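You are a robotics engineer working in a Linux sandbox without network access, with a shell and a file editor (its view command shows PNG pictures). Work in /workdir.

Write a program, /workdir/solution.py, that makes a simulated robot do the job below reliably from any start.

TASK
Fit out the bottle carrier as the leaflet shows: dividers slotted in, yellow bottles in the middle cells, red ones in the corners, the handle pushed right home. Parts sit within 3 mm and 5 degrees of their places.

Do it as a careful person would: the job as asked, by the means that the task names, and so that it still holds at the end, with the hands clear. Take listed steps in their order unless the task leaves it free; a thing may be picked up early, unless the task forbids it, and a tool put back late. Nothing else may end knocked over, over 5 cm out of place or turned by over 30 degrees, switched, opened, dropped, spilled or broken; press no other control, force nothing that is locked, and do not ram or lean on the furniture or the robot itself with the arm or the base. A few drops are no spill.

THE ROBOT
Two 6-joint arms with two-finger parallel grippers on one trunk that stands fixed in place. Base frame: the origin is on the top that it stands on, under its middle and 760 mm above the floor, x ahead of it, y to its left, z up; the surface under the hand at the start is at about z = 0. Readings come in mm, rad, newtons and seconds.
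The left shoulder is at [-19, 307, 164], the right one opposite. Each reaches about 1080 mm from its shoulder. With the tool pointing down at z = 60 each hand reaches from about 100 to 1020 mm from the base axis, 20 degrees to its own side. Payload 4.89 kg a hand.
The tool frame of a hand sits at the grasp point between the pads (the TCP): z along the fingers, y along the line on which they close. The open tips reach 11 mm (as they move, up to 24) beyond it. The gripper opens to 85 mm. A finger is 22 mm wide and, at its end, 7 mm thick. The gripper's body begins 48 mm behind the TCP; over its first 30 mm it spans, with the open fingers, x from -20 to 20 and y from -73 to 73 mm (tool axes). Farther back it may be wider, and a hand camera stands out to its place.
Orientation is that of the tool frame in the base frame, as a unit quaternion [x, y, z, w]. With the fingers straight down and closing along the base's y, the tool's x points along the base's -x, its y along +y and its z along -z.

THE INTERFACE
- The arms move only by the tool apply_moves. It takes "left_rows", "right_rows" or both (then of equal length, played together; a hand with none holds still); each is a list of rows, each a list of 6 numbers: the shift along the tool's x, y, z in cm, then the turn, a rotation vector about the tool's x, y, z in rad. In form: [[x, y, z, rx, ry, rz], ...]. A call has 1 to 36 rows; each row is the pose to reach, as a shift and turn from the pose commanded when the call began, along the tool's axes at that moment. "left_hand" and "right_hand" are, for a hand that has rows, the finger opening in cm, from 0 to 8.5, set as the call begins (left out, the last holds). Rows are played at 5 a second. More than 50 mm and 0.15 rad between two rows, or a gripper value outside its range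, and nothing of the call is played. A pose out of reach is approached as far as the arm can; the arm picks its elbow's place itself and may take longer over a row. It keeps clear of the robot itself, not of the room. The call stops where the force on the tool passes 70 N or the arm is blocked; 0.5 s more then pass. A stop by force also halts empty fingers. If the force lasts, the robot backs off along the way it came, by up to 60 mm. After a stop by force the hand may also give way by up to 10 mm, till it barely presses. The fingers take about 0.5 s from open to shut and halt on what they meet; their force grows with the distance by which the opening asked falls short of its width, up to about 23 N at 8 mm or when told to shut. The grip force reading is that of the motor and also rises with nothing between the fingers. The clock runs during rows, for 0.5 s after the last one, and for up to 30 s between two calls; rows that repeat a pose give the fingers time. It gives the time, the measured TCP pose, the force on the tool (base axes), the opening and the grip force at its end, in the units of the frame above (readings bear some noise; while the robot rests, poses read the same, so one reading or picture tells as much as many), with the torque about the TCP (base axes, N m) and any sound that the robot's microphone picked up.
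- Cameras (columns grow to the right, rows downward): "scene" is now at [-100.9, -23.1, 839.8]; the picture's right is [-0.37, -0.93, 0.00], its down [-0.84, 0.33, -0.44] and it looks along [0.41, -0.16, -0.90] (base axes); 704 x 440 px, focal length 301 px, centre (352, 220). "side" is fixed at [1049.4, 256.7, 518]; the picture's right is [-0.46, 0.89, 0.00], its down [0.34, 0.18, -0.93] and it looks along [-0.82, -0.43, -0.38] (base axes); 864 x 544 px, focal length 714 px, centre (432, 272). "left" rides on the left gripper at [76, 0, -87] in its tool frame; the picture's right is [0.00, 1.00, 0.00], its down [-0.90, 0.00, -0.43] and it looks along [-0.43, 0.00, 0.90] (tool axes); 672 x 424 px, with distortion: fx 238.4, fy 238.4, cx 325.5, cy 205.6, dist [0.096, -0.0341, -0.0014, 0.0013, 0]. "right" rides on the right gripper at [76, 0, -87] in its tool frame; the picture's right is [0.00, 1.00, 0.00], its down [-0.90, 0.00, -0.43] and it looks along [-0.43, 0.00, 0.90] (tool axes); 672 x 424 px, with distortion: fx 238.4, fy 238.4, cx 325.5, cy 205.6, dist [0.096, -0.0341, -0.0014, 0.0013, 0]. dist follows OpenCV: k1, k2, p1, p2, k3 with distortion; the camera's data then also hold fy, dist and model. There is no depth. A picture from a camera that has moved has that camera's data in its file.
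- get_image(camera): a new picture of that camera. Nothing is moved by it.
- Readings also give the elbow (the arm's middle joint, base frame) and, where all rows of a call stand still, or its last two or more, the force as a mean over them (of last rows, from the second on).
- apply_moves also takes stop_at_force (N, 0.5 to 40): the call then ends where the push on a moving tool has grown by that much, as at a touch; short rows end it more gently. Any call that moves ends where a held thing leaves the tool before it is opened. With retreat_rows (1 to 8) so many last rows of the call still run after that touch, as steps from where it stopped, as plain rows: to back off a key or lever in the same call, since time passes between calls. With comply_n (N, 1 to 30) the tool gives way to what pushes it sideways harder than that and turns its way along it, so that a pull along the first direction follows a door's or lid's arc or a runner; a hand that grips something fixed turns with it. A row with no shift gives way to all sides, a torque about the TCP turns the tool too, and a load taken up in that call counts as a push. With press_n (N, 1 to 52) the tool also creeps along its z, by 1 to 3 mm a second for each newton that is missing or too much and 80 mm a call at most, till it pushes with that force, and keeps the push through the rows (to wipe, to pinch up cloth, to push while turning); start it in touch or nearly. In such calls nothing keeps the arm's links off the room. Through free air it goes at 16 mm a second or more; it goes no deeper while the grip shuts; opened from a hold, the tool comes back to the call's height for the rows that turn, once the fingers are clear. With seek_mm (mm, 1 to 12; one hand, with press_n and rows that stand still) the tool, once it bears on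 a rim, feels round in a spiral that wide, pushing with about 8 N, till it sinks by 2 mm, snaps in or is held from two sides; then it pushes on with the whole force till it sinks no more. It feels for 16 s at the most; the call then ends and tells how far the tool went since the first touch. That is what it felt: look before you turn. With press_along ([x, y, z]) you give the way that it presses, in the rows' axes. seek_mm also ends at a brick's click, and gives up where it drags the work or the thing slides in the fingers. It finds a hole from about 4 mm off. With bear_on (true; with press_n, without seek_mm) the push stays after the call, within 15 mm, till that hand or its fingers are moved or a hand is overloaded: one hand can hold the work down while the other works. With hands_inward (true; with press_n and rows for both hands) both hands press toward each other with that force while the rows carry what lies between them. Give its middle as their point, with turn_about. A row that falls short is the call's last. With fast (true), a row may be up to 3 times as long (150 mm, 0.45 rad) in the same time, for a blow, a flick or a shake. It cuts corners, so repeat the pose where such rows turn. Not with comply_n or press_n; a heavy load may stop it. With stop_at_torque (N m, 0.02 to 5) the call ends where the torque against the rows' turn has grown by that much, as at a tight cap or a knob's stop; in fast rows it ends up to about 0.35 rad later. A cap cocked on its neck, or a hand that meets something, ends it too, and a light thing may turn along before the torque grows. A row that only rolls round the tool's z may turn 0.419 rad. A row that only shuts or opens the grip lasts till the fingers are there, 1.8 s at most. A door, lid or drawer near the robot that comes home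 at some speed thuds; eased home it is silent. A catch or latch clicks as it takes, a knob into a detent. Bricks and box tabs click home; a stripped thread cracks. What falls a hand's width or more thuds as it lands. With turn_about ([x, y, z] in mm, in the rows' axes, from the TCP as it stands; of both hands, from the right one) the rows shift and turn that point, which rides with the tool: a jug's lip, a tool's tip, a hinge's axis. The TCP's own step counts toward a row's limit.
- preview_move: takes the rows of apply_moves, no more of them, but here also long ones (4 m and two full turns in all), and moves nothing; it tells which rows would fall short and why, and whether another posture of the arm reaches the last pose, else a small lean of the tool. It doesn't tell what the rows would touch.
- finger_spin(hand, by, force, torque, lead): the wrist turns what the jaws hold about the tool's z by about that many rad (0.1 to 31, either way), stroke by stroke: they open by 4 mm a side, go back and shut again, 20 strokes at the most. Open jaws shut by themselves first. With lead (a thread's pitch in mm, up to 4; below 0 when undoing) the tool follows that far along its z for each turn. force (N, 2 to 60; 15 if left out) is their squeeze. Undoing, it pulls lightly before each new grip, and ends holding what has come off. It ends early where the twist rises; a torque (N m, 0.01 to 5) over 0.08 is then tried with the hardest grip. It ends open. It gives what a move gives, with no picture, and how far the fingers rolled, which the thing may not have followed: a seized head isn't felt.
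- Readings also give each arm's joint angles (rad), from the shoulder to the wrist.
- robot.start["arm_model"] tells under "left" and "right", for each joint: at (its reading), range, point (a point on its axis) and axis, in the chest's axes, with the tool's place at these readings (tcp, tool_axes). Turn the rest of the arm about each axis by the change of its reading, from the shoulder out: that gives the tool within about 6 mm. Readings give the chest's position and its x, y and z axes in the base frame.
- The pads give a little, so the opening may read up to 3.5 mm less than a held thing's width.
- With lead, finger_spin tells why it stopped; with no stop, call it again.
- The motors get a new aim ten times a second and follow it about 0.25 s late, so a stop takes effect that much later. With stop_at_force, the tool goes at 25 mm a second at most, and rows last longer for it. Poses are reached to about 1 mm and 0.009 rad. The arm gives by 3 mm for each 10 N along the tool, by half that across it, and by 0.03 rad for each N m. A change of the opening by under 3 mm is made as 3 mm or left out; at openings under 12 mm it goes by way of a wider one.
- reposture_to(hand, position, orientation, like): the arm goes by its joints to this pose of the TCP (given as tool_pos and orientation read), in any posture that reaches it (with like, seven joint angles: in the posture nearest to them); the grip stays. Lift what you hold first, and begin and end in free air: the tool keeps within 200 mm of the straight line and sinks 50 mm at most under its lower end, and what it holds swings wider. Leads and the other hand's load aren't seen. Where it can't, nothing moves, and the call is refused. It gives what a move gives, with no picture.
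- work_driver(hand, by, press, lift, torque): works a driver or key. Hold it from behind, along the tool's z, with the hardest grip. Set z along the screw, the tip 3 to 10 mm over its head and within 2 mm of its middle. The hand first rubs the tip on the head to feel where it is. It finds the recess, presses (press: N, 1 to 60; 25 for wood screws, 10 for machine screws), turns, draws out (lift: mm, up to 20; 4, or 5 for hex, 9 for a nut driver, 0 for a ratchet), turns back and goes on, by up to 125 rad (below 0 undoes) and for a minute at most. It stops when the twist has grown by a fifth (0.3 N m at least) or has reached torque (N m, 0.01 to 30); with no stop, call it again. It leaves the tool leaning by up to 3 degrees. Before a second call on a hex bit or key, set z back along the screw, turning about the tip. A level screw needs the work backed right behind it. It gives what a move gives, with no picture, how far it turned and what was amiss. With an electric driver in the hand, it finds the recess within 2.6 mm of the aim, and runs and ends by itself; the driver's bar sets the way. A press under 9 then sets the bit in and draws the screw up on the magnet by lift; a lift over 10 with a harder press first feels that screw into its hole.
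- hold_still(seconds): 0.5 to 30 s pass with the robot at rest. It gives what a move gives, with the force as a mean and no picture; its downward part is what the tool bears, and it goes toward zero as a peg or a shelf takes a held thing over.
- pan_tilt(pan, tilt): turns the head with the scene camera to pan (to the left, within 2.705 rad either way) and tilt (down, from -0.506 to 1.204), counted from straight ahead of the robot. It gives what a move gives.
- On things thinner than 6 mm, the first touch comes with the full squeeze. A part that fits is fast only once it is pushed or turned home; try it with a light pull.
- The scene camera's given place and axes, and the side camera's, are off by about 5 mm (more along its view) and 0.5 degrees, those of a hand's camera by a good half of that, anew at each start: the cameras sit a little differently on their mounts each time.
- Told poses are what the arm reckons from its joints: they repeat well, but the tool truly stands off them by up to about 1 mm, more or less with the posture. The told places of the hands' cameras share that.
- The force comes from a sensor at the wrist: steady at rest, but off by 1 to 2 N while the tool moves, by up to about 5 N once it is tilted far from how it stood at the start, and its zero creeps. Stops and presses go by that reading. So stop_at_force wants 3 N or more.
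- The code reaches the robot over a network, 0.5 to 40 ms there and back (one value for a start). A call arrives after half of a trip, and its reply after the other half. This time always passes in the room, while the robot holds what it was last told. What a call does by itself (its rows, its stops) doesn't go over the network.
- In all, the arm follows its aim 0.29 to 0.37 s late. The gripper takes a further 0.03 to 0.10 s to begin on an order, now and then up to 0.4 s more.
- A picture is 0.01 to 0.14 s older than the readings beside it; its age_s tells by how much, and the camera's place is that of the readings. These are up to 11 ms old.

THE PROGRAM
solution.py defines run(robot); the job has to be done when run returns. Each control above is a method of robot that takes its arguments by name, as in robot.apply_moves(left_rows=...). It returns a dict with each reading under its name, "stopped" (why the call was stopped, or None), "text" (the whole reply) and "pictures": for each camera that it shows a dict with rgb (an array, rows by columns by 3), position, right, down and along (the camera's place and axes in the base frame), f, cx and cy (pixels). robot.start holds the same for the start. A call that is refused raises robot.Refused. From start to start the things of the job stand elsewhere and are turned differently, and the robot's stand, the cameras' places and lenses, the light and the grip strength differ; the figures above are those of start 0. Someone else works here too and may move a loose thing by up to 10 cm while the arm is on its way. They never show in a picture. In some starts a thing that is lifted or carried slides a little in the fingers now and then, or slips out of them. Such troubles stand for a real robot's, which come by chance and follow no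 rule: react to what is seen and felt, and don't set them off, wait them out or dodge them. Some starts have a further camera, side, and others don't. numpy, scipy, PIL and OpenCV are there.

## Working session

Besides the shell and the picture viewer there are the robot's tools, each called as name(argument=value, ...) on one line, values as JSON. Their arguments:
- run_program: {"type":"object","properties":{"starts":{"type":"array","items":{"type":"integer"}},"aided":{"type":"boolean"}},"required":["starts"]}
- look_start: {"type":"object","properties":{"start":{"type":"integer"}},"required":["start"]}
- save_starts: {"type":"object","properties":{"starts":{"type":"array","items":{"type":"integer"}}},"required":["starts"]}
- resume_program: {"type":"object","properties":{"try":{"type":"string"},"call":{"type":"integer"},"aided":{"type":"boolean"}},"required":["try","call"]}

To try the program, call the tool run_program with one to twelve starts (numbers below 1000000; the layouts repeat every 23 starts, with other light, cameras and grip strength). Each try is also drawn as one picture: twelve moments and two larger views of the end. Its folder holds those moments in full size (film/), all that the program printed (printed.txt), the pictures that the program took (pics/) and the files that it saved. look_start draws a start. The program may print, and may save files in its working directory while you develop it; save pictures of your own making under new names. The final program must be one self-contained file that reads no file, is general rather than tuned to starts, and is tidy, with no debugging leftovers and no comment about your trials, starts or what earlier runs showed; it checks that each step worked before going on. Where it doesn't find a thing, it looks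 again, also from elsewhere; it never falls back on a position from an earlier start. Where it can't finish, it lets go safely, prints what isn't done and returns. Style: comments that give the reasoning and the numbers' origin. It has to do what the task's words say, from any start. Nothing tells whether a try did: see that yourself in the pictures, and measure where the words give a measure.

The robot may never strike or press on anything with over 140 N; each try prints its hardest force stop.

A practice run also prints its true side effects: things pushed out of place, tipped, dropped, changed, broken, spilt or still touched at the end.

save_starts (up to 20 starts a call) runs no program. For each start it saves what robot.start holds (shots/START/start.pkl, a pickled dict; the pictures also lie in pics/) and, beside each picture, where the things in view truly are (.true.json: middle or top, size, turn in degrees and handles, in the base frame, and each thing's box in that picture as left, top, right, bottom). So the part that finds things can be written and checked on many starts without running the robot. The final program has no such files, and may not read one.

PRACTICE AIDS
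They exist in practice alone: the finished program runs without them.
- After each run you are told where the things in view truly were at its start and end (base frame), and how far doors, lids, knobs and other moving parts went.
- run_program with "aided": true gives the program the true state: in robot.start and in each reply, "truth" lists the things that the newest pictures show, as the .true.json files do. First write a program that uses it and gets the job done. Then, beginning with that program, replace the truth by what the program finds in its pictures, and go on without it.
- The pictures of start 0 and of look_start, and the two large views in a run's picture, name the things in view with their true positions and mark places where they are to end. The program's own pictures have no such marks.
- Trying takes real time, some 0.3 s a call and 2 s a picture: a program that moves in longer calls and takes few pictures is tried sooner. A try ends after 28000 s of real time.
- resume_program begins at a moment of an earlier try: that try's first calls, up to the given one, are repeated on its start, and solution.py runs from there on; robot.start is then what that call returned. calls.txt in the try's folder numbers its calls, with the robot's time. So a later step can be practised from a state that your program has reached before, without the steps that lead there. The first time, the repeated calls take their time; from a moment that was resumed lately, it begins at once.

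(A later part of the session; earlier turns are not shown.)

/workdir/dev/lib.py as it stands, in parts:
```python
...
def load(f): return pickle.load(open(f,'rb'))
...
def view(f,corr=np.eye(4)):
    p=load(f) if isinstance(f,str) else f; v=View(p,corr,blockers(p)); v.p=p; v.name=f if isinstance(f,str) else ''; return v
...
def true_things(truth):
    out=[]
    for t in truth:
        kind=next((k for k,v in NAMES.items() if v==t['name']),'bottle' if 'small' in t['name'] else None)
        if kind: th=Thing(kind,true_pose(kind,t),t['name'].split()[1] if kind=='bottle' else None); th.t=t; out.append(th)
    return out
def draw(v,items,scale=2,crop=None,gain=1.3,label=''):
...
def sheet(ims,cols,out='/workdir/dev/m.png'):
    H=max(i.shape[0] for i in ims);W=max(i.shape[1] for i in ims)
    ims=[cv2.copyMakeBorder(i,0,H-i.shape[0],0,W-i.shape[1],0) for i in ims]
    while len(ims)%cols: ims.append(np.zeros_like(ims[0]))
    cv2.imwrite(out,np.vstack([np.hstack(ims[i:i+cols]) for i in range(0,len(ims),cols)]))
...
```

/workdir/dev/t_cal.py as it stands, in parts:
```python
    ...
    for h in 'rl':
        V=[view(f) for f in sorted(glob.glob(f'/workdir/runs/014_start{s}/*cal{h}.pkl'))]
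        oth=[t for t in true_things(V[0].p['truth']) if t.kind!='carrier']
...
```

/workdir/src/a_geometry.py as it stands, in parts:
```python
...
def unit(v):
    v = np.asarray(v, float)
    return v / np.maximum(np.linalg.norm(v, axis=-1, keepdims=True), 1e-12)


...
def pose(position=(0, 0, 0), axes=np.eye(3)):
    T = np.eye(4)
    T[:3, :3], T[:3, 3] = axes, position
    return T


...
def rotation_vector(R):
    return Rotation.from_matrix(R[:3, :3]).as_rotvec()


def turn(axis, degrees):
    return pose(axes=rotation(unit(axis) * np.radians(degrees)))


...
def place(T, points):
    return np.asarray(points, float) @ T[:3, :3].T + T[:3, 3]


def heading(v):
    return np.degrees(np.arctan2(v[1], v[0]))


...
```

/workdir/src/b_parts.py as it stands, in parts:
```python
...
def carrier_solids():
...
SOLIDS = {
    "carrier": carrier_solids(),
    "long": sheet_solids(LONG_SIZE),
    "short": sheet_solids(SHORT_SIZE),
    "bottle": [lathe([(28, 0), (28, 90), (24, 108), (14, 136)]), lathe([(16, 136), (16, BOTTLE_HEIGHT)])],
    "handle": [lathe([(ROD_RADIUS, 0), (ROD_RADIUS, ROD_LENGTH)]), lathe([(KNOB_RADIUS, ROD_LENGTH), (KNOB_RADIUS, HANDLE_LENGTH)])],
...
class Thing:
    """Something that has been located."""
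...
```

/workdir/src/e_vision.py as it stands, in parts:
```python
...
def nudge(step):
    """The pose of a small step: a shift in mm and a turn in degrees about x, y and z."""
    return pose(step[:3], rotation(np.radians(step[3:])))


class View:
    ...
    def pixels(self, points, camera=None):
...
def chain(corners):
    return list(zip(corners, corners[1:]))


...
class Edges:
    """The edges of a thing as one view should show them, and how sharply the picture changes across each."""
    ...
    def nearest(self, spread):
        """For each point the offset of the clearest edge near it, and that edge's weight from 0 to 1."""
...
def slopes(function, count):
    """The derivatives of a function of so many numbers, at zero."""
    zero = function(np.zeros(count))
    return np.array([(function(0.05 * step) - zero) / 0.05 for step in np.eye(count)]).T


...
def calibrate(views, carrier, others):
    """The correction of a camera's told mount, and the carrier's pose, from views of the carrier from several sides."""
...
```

View /workdir/dev/m.png

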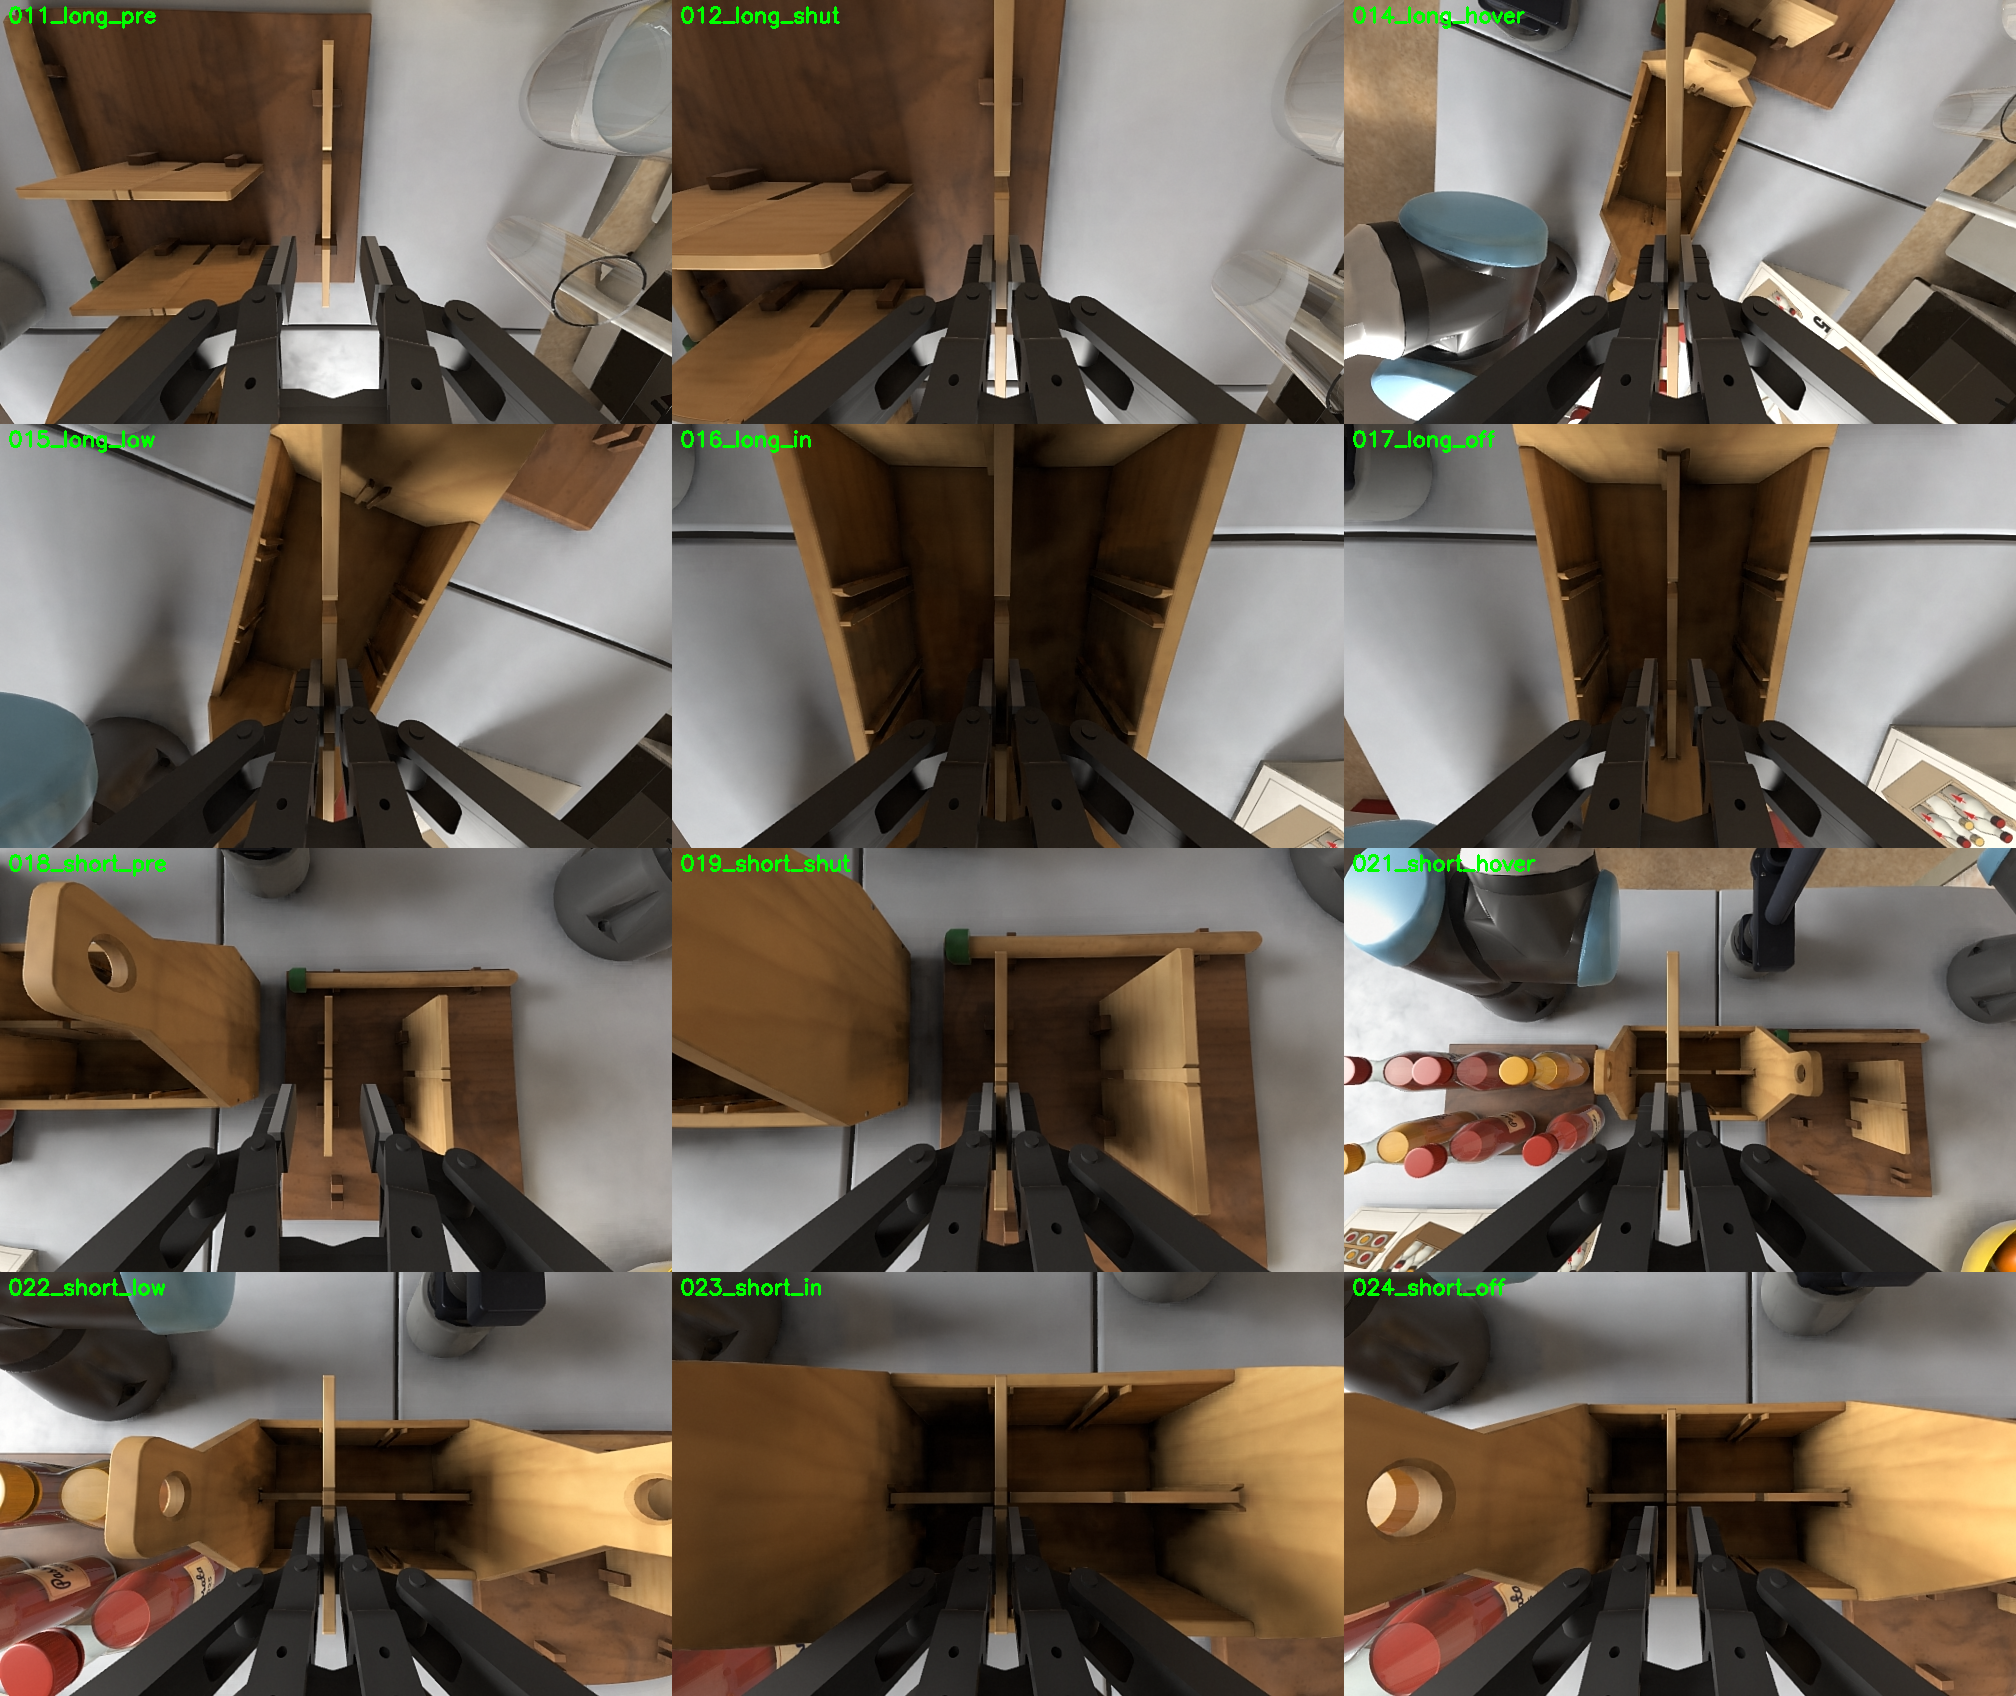

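View /workdir/dev/m2.png

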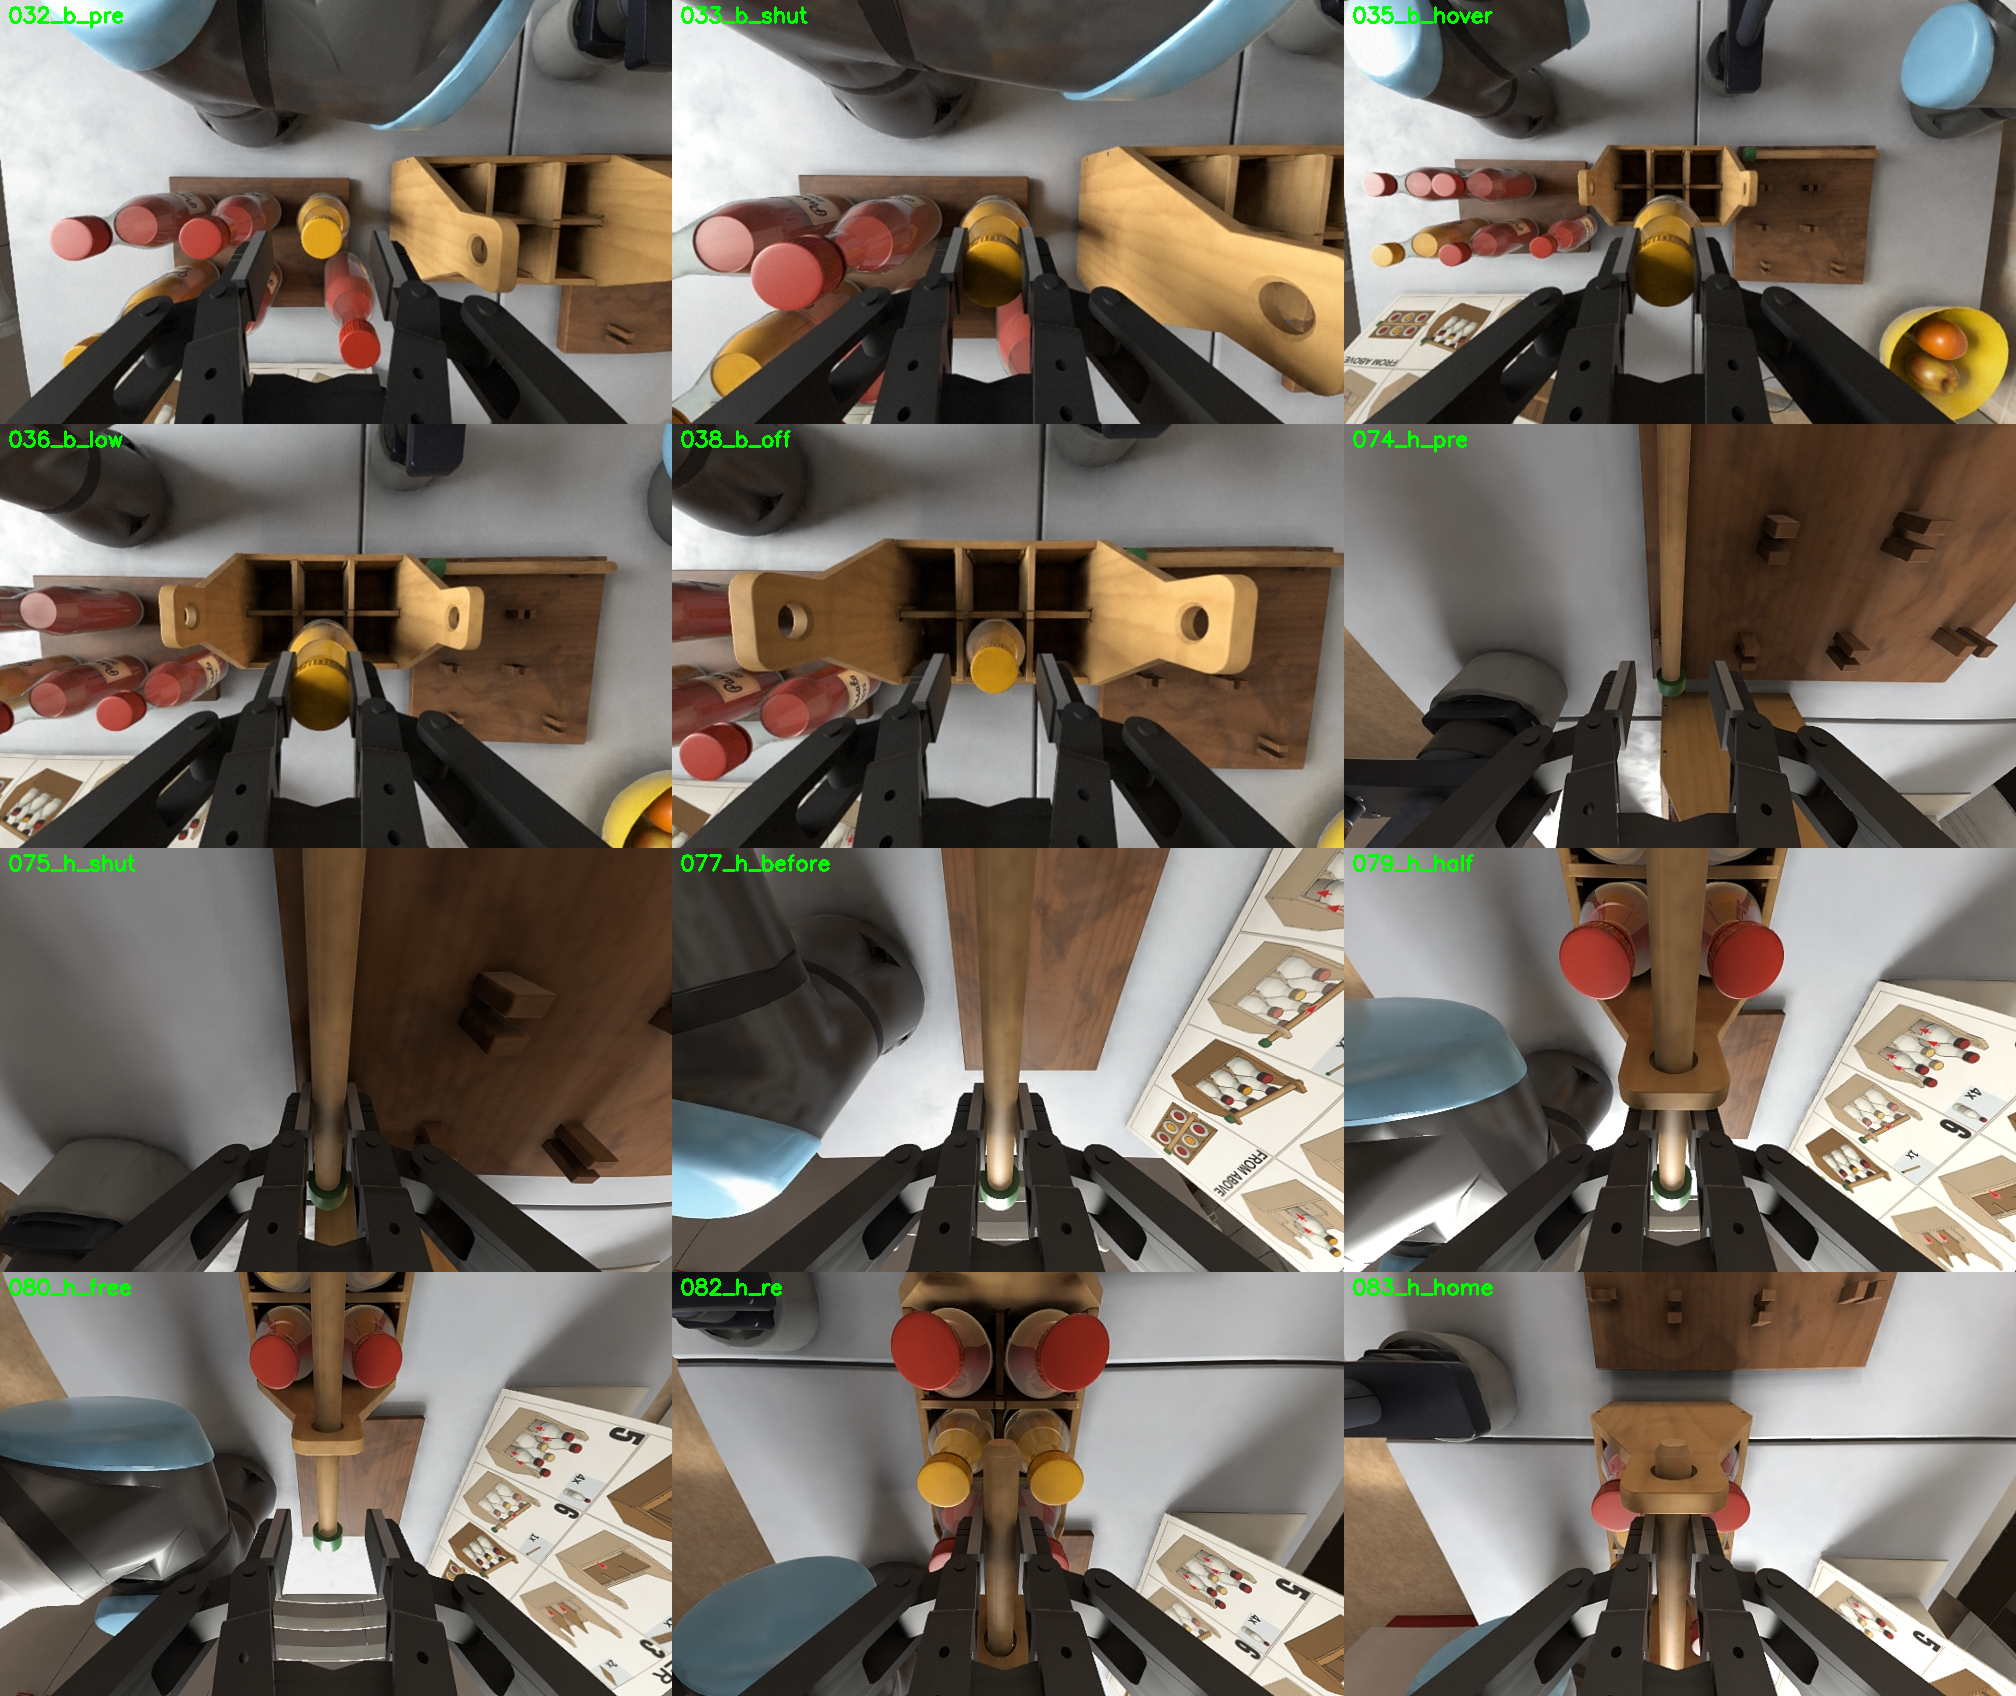

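```bash
cd /workdir/dev; python -c "
from lib import *
R='/workdir/runs/014_start7/'
def cr(i,b,s,g=1.4):
    p=load(glob.glob(R+f'{i:03d}_*pkl')[0]); im=p['rgb'][b[1]:b[3],b[0]:b[2],::-1]
    return np.clip(cv2.resize(im,None,fx=s,fy=s,interpolation=cv2.INTER_CUBIC)*g,0,255).astype(np.uint8)
sheet([cr(12,(0,150,260,350),3),cr(12,(290,150,370,350),3),cr(19,(410,90,550,290),3),cr(19,(290,90,370,290),3)],4,'/tmp/a.png')
sheet([cr(16,(150,120,280,220),6,2.2),cr(15,(340,30,470,130),6,1.8)],2,'/tmp/b.png')
a=np.hstack([cr(12,(0,150,260,350),3),cr(12,(290,150,370,350),3),cr(19,(410,90,550,290),3),cr(19,(290,90,370,290),3)])
sheet([a,cv2.imread('/tmp/b.png')],1)
"
```

```text
(no output)
```

View /workdir/dev/m.png

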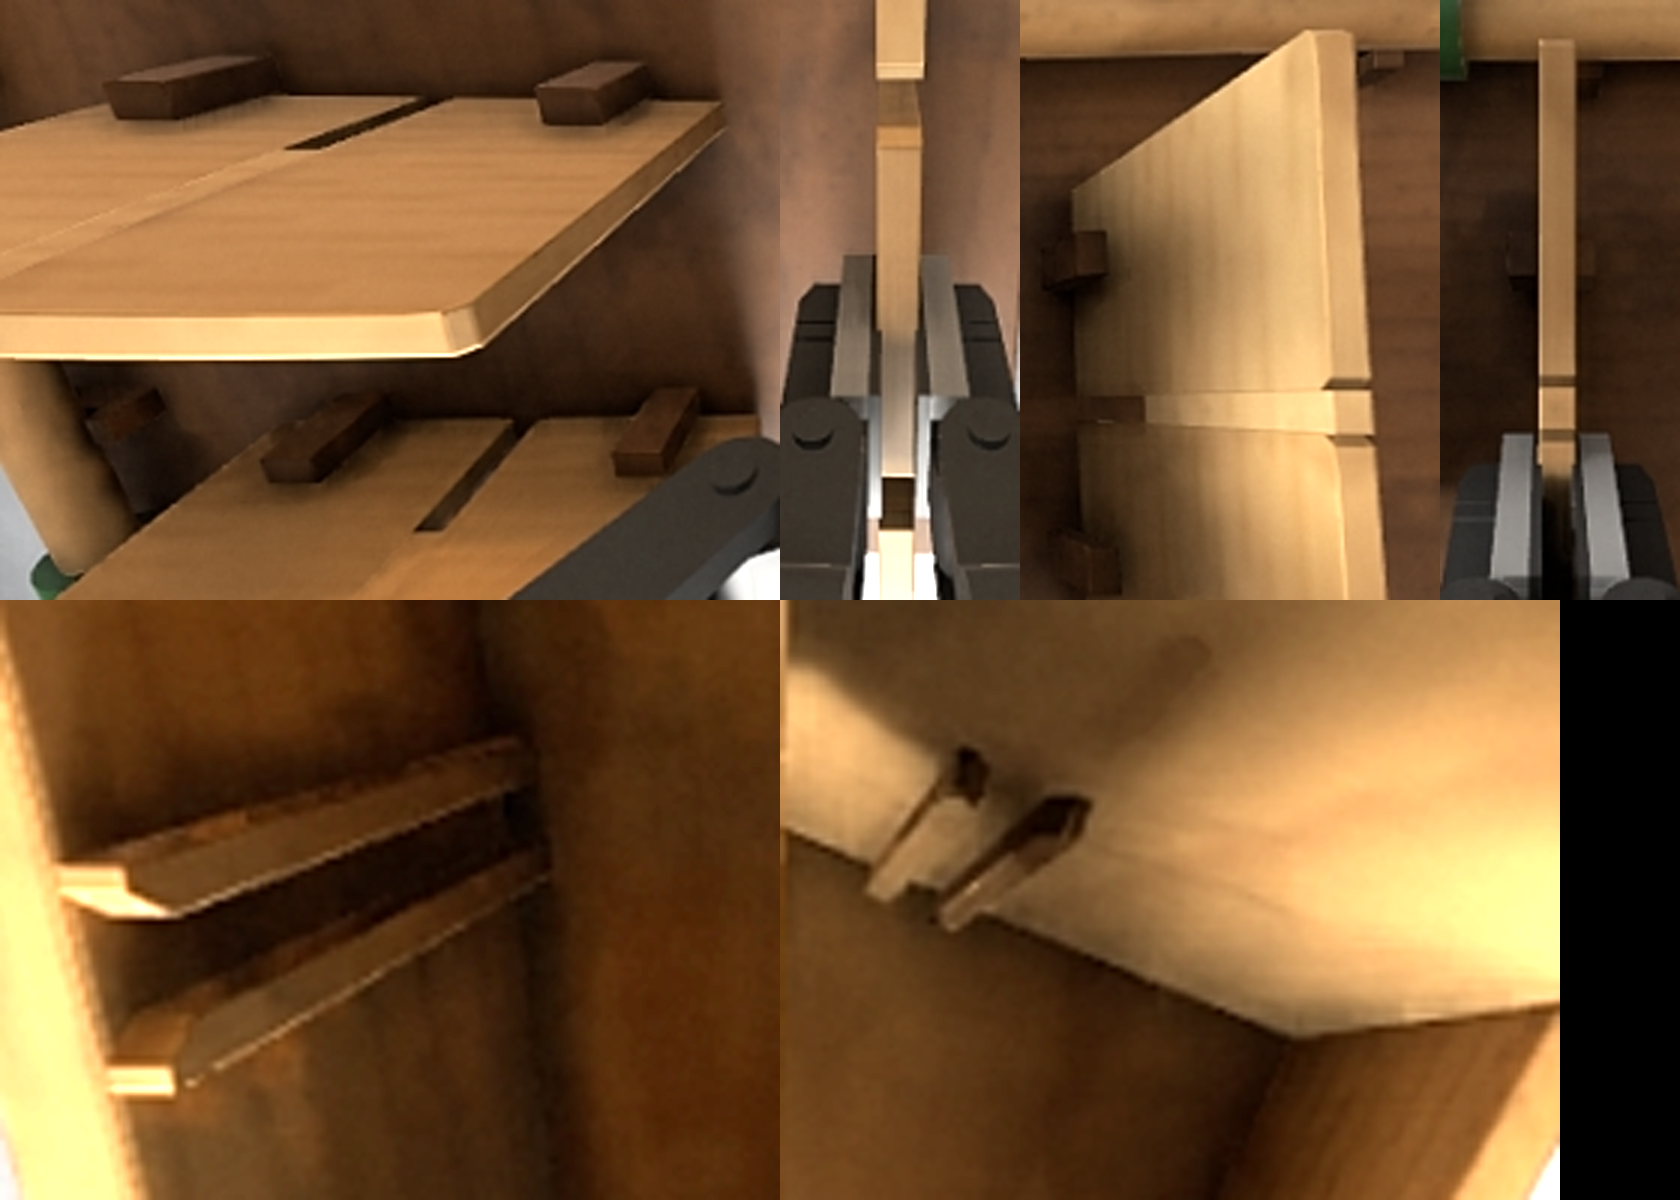

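```bash
cd /workdir/dev; cat > t_dims.py <<'E'
from lib import *
import lib
names='EI EO HI HO WT shz nv nz tv ET hr hz'.split()
d0=np.array([96,106,63,71,80,82,22,178,22,220,11,200.])
def lines(d):
    EI,EO,HI,HO,WT,shz,nv,nz,tv,ET,hr,hz=d; L=[]
    for s in(-1,1):
        L+=[((-90,s*v,WT),(90,s*v,WT)) for v in(HI,HO)]
        L+=[((-100,s*HO,0),(100,s*HO,0)),((s*EO,-66,0),(s*EO,66,0))]
        for u in(EI,EO):
            L.append(((s*u,-12,ET),(s*u,12,ET)))
            a=np.linspace(0,2*np.pi,17); L+=chain([(s*u,hr*np.cos(x),hz+hr*np.sin(x)) for x in a])
            for t in(-1,1):
                L+=chain([(s*u,t*v,z) for v,z in [(HO,0),(HO,shz),(nv,nz),(tv,209)][u==EI:]])
    return np.array(L,float)
L0=lines(d0); cnt=np.maximum(1,(np.linalg.norm(L0[:,1]-L0[:,0],axis=1)/4).astype(int))
idx=np.repeat(np.arange(len(L0)),cnt); fr=np.concatenate([(np.arange(c)+.5)/c for c in cnt])[:,None]
def pts(d): L=lines(d); return L[idx,0]+fr*(L[idx,1]-L[idx,0]),unit(L[idx,1]-L[idx,0])
sets=[]
for s,y in ((0,-117),(2,-117),(7,-117),(8,-17)):
    for h in 'rl':
        V=[view(f) for f in sorted(glob.glob(f'/workdir/runs/014_start{s}/*cal{h}.pkl'))]
        oth=[t for t in true_things(V[0].p['truth']) if t.kind!='carrier']
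        corr,P=calibrate(V,Thing('carrier',pose((228,y-4,0))@turn(Z,-88)),oth)
        sets.append(dict(V=V,oth=oth,corr=corr,P=P,y=y))
d=d0.copy()
for it in range(6):
    P0,D0=pts(d); lib.CARRIER_OUTLINE=(P0,D0)
    N=np.diag(np.full(len(d),1/9.)); g=-(d-d0)/9; store=[]
    for S in sets:
        for v in S['V']: v.pose=v.told@S['corr']
        E=[Edges(v,Thing('carrier',S['P']),S['oth'],4) for v in S['V']]
        ids=[cdist(e.points,P0).argmin(1) for e in E]
        def sh(n):
            Pn=pts(d+n[:len(d)])[0]; m=n[len(d):]; W=S['P']@nudge([m[6],m[7],0,0,0,m[8]])
            return np.concatenate([((e.view.pixels(place(W,Pn[i]),pose(o)@e.view.told@S['corr']@nudge(m[:6]))-e.at)*e.across).sum(1) for e,i,o in zip(E,ids,m[9:].reshape(-1,3))])
        k=len(d); n=k+9+3*len(E); J=slopes(sh,n); o,w=np.hstack([e.nearest(2.5 if it<3 else 1.2) for e in E]); w=w/(1+(o/(1.5 if it<3 else .7))**2)**2
        H=J.T@(w[:,None]*J); H[k:,k:]+=np.diag(np.r_[3,3,4,.4,.4,.4,20,20,5,[.2]*3*len(E)]**-2.); b=J.T@(w*o)
        A=np.linalg.inv(H[k:,k:]); N+=H[:k,:k]-H[:k,k:]@A@H[k:,:k]; g+=b[:k]-H[:k,k:]@A@b[k:]; store.append((A,H[k:,:k],b[k:]))
    st=np.linalg.solve(N,g); d=d+st
    for S,(A,B,b) in zip(sets,store):
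        m=A@(b-B@st); S['corr']=S['corr']@nudge(m[:6]); S['P']=S['P']@nudge([m[6],m[7],0,0,0,m[8]])
    print(dict(zip(names,d.round(1).tolist())))
for S in sets: print(S['P'][:2,3]-(225,S['y']),round(heading(S['P'][:3,0])+90,2),S['corr'][:3,3],np.degrees(rotation_vector(S['corr'])))
lib.CARRIER_OUTLINE=pts(d)
ims=[]
for S in (sets[4],sets[1]):
    for v in S['V'][:2]:
        v.pose=v.told@S['corr']; ims.append(draw(v,[(Thing('carrier',S['P']),S['oth'])],2.6,(150,0,500,300)))
sheet(ims,2)
E
python t_dims.py
```

```text
Traceback (most recent call last):
  File "/workdir/dev/t_dims.py", line 16, in <module>
    L0=lines(d0); cnt=np.maximum(1,(np.linalg.norm(L0[:,1]-L0[:,0],axis=1)/4).astype(int))
  File "/workdir/dev/t_dims.py", line 14, in lines
    L+=chain([(s*u,t*v,z) for v,z in [(HO,0),(HO,shz),(nv,nz),(tv,209)][u==EI:]])
                                     ~~~~~~~~~~~~~~~~~~~~~~~~~~~~~~~~~~^^^^^^^^
TypeError: slice indices must be integers or None or have an __index__ method
```

View /workdir/dev/m.png

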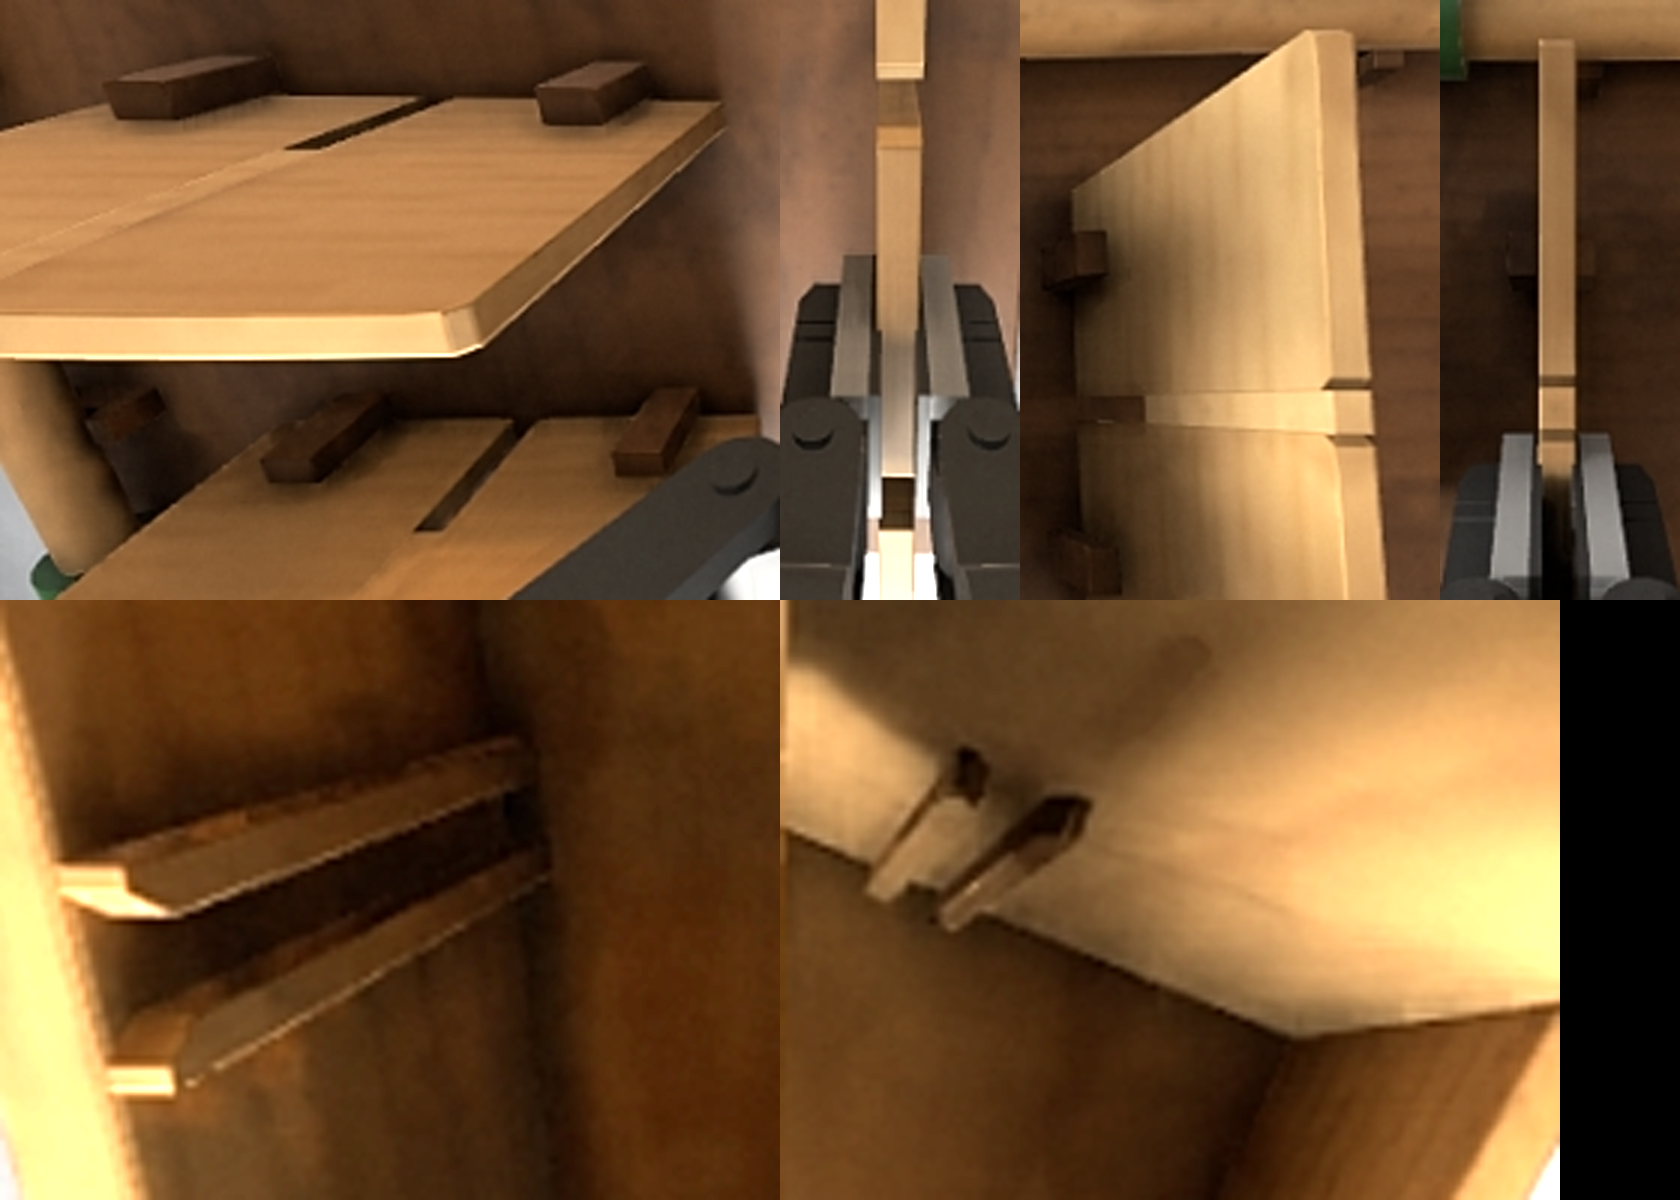

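```bash
cd /workdir/dev; sed -i 's/\[u==EI:\]/[int(u==EI):]/' t_dims.py
python - <<'E'
s=open('t_dims.py').read()
s=s.replace("P0,D0=pts(d); lib.CARRIER_OUTLINE=(P0,D0)","""P0,D0=pts(d); lib.CARRIER_OUTLINE=(P0,D0)
    lib.END_INNER,lib.END_OUTER,lib.HALF_INNER,lib.HALF_OUTER,lib.WALL_TOP=d[:5]; lib.END_SHAPE=[(d[3],0),(d[3],d[5]),(d[6],d[7]),(d[8],209),(12,d[9])]; SOLIDS['carrier']=lib.carrier_solids()""")
open('t_dims.py','w').write(s)
E
python t_dims.py
```

```text
{'EI': 96.4, 'EO': 105.8, 'HI': 63.2, 'HO': 70.7, 'WT': 81.5, 'shz': 82.0, 'nv': 22.0, 'nz': 178.7, 'tv': 21.9, 'ET': 219.3, 'hr': 10.4, 'hz': 198.5}
{'EI': 96.6, 'EO': 105.8, 'HI': 63.3, 'HO': 70.8, 'WT': 81.6, 'shz': 82.0, 'nv': 21.9, 'nz': 178.9, 'tv': 22.0, 'ET': 219.1, 'hr': 10.4, 'hz': 198.2}
{'EI': 96.7, 'EO': 105.9, 'HI': 63.4, 'HO': 70.8, 'WT': 81.5, 'shz': 81.9, 'nv': 22.0, 'nz': 179.0, 'tv': 22.0, 'ET': 219.1, 'hr': 10.4, 'hz': 198.2}
{'EI': 96.8, 'EO': 106.0, 'HI': 63.4, 'HO': 70.8, 'WT': 81.6, 'shz': 81.9, 'nv': 22.0, 'nz': 178.9, 'tv': 22.1, 'ET': 219.1, 'hr': 10.4, 'hz': 198.1}
{'EI': 96.9, 'EO': 106.1, 'HI': 63.4, 'HO': 70.8, 'WT': 81.7, 'shz': 81.8, 'nv': 22.0, 'nz': 178.8, 'tv': 22.1, 'ET': 219.1, 'hr': 10.4, 'hz': 198.1}
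{'EI': 96.9, 'EO': 106.1, 'HI': 63.4, 'HO': 70.9, 'WT': 81.7, 'shz': 81.8, 'nv': 22.0, 'nz': 178.8, 'tv': 22.1, 'ET': 219.2, 'hr': 10.5, 'hz': 198.1}
[0.45 0.65] 0.08 [ 0.02 -0.78  0.21] [-0.15  0.19 -0.04]
[0.5  0.65] 0.09 [-0.74 -0.75 -2.11] [-0.16  0.35  0.1 ]
[ 0.69 -0.37] -0.18 [-4.81  0.02 -3.38] [-0.42  0.04  0.09]
[0.88 0.34] 0.26 [ 0.08  0.04 -1.55] [0.   0.28 0.06]
[ 0.56 -0.12] -0.34 [2.58 0.95 2.26] [-0.25  0.03 -0.03]
[ 0.05 -0.99] -0.21 [-1.72 -3.28  2.15] [-0.18  0.21  0.11]
[ 0.9 -0.6] 0.04 [-0.6   1.76  3.19] [ 0.13  0.03 -0.06]
[0.49 0.19] 0.01 [ 1.04 -1.23 -1.59] [-0.11  0.33 -0.05]
```

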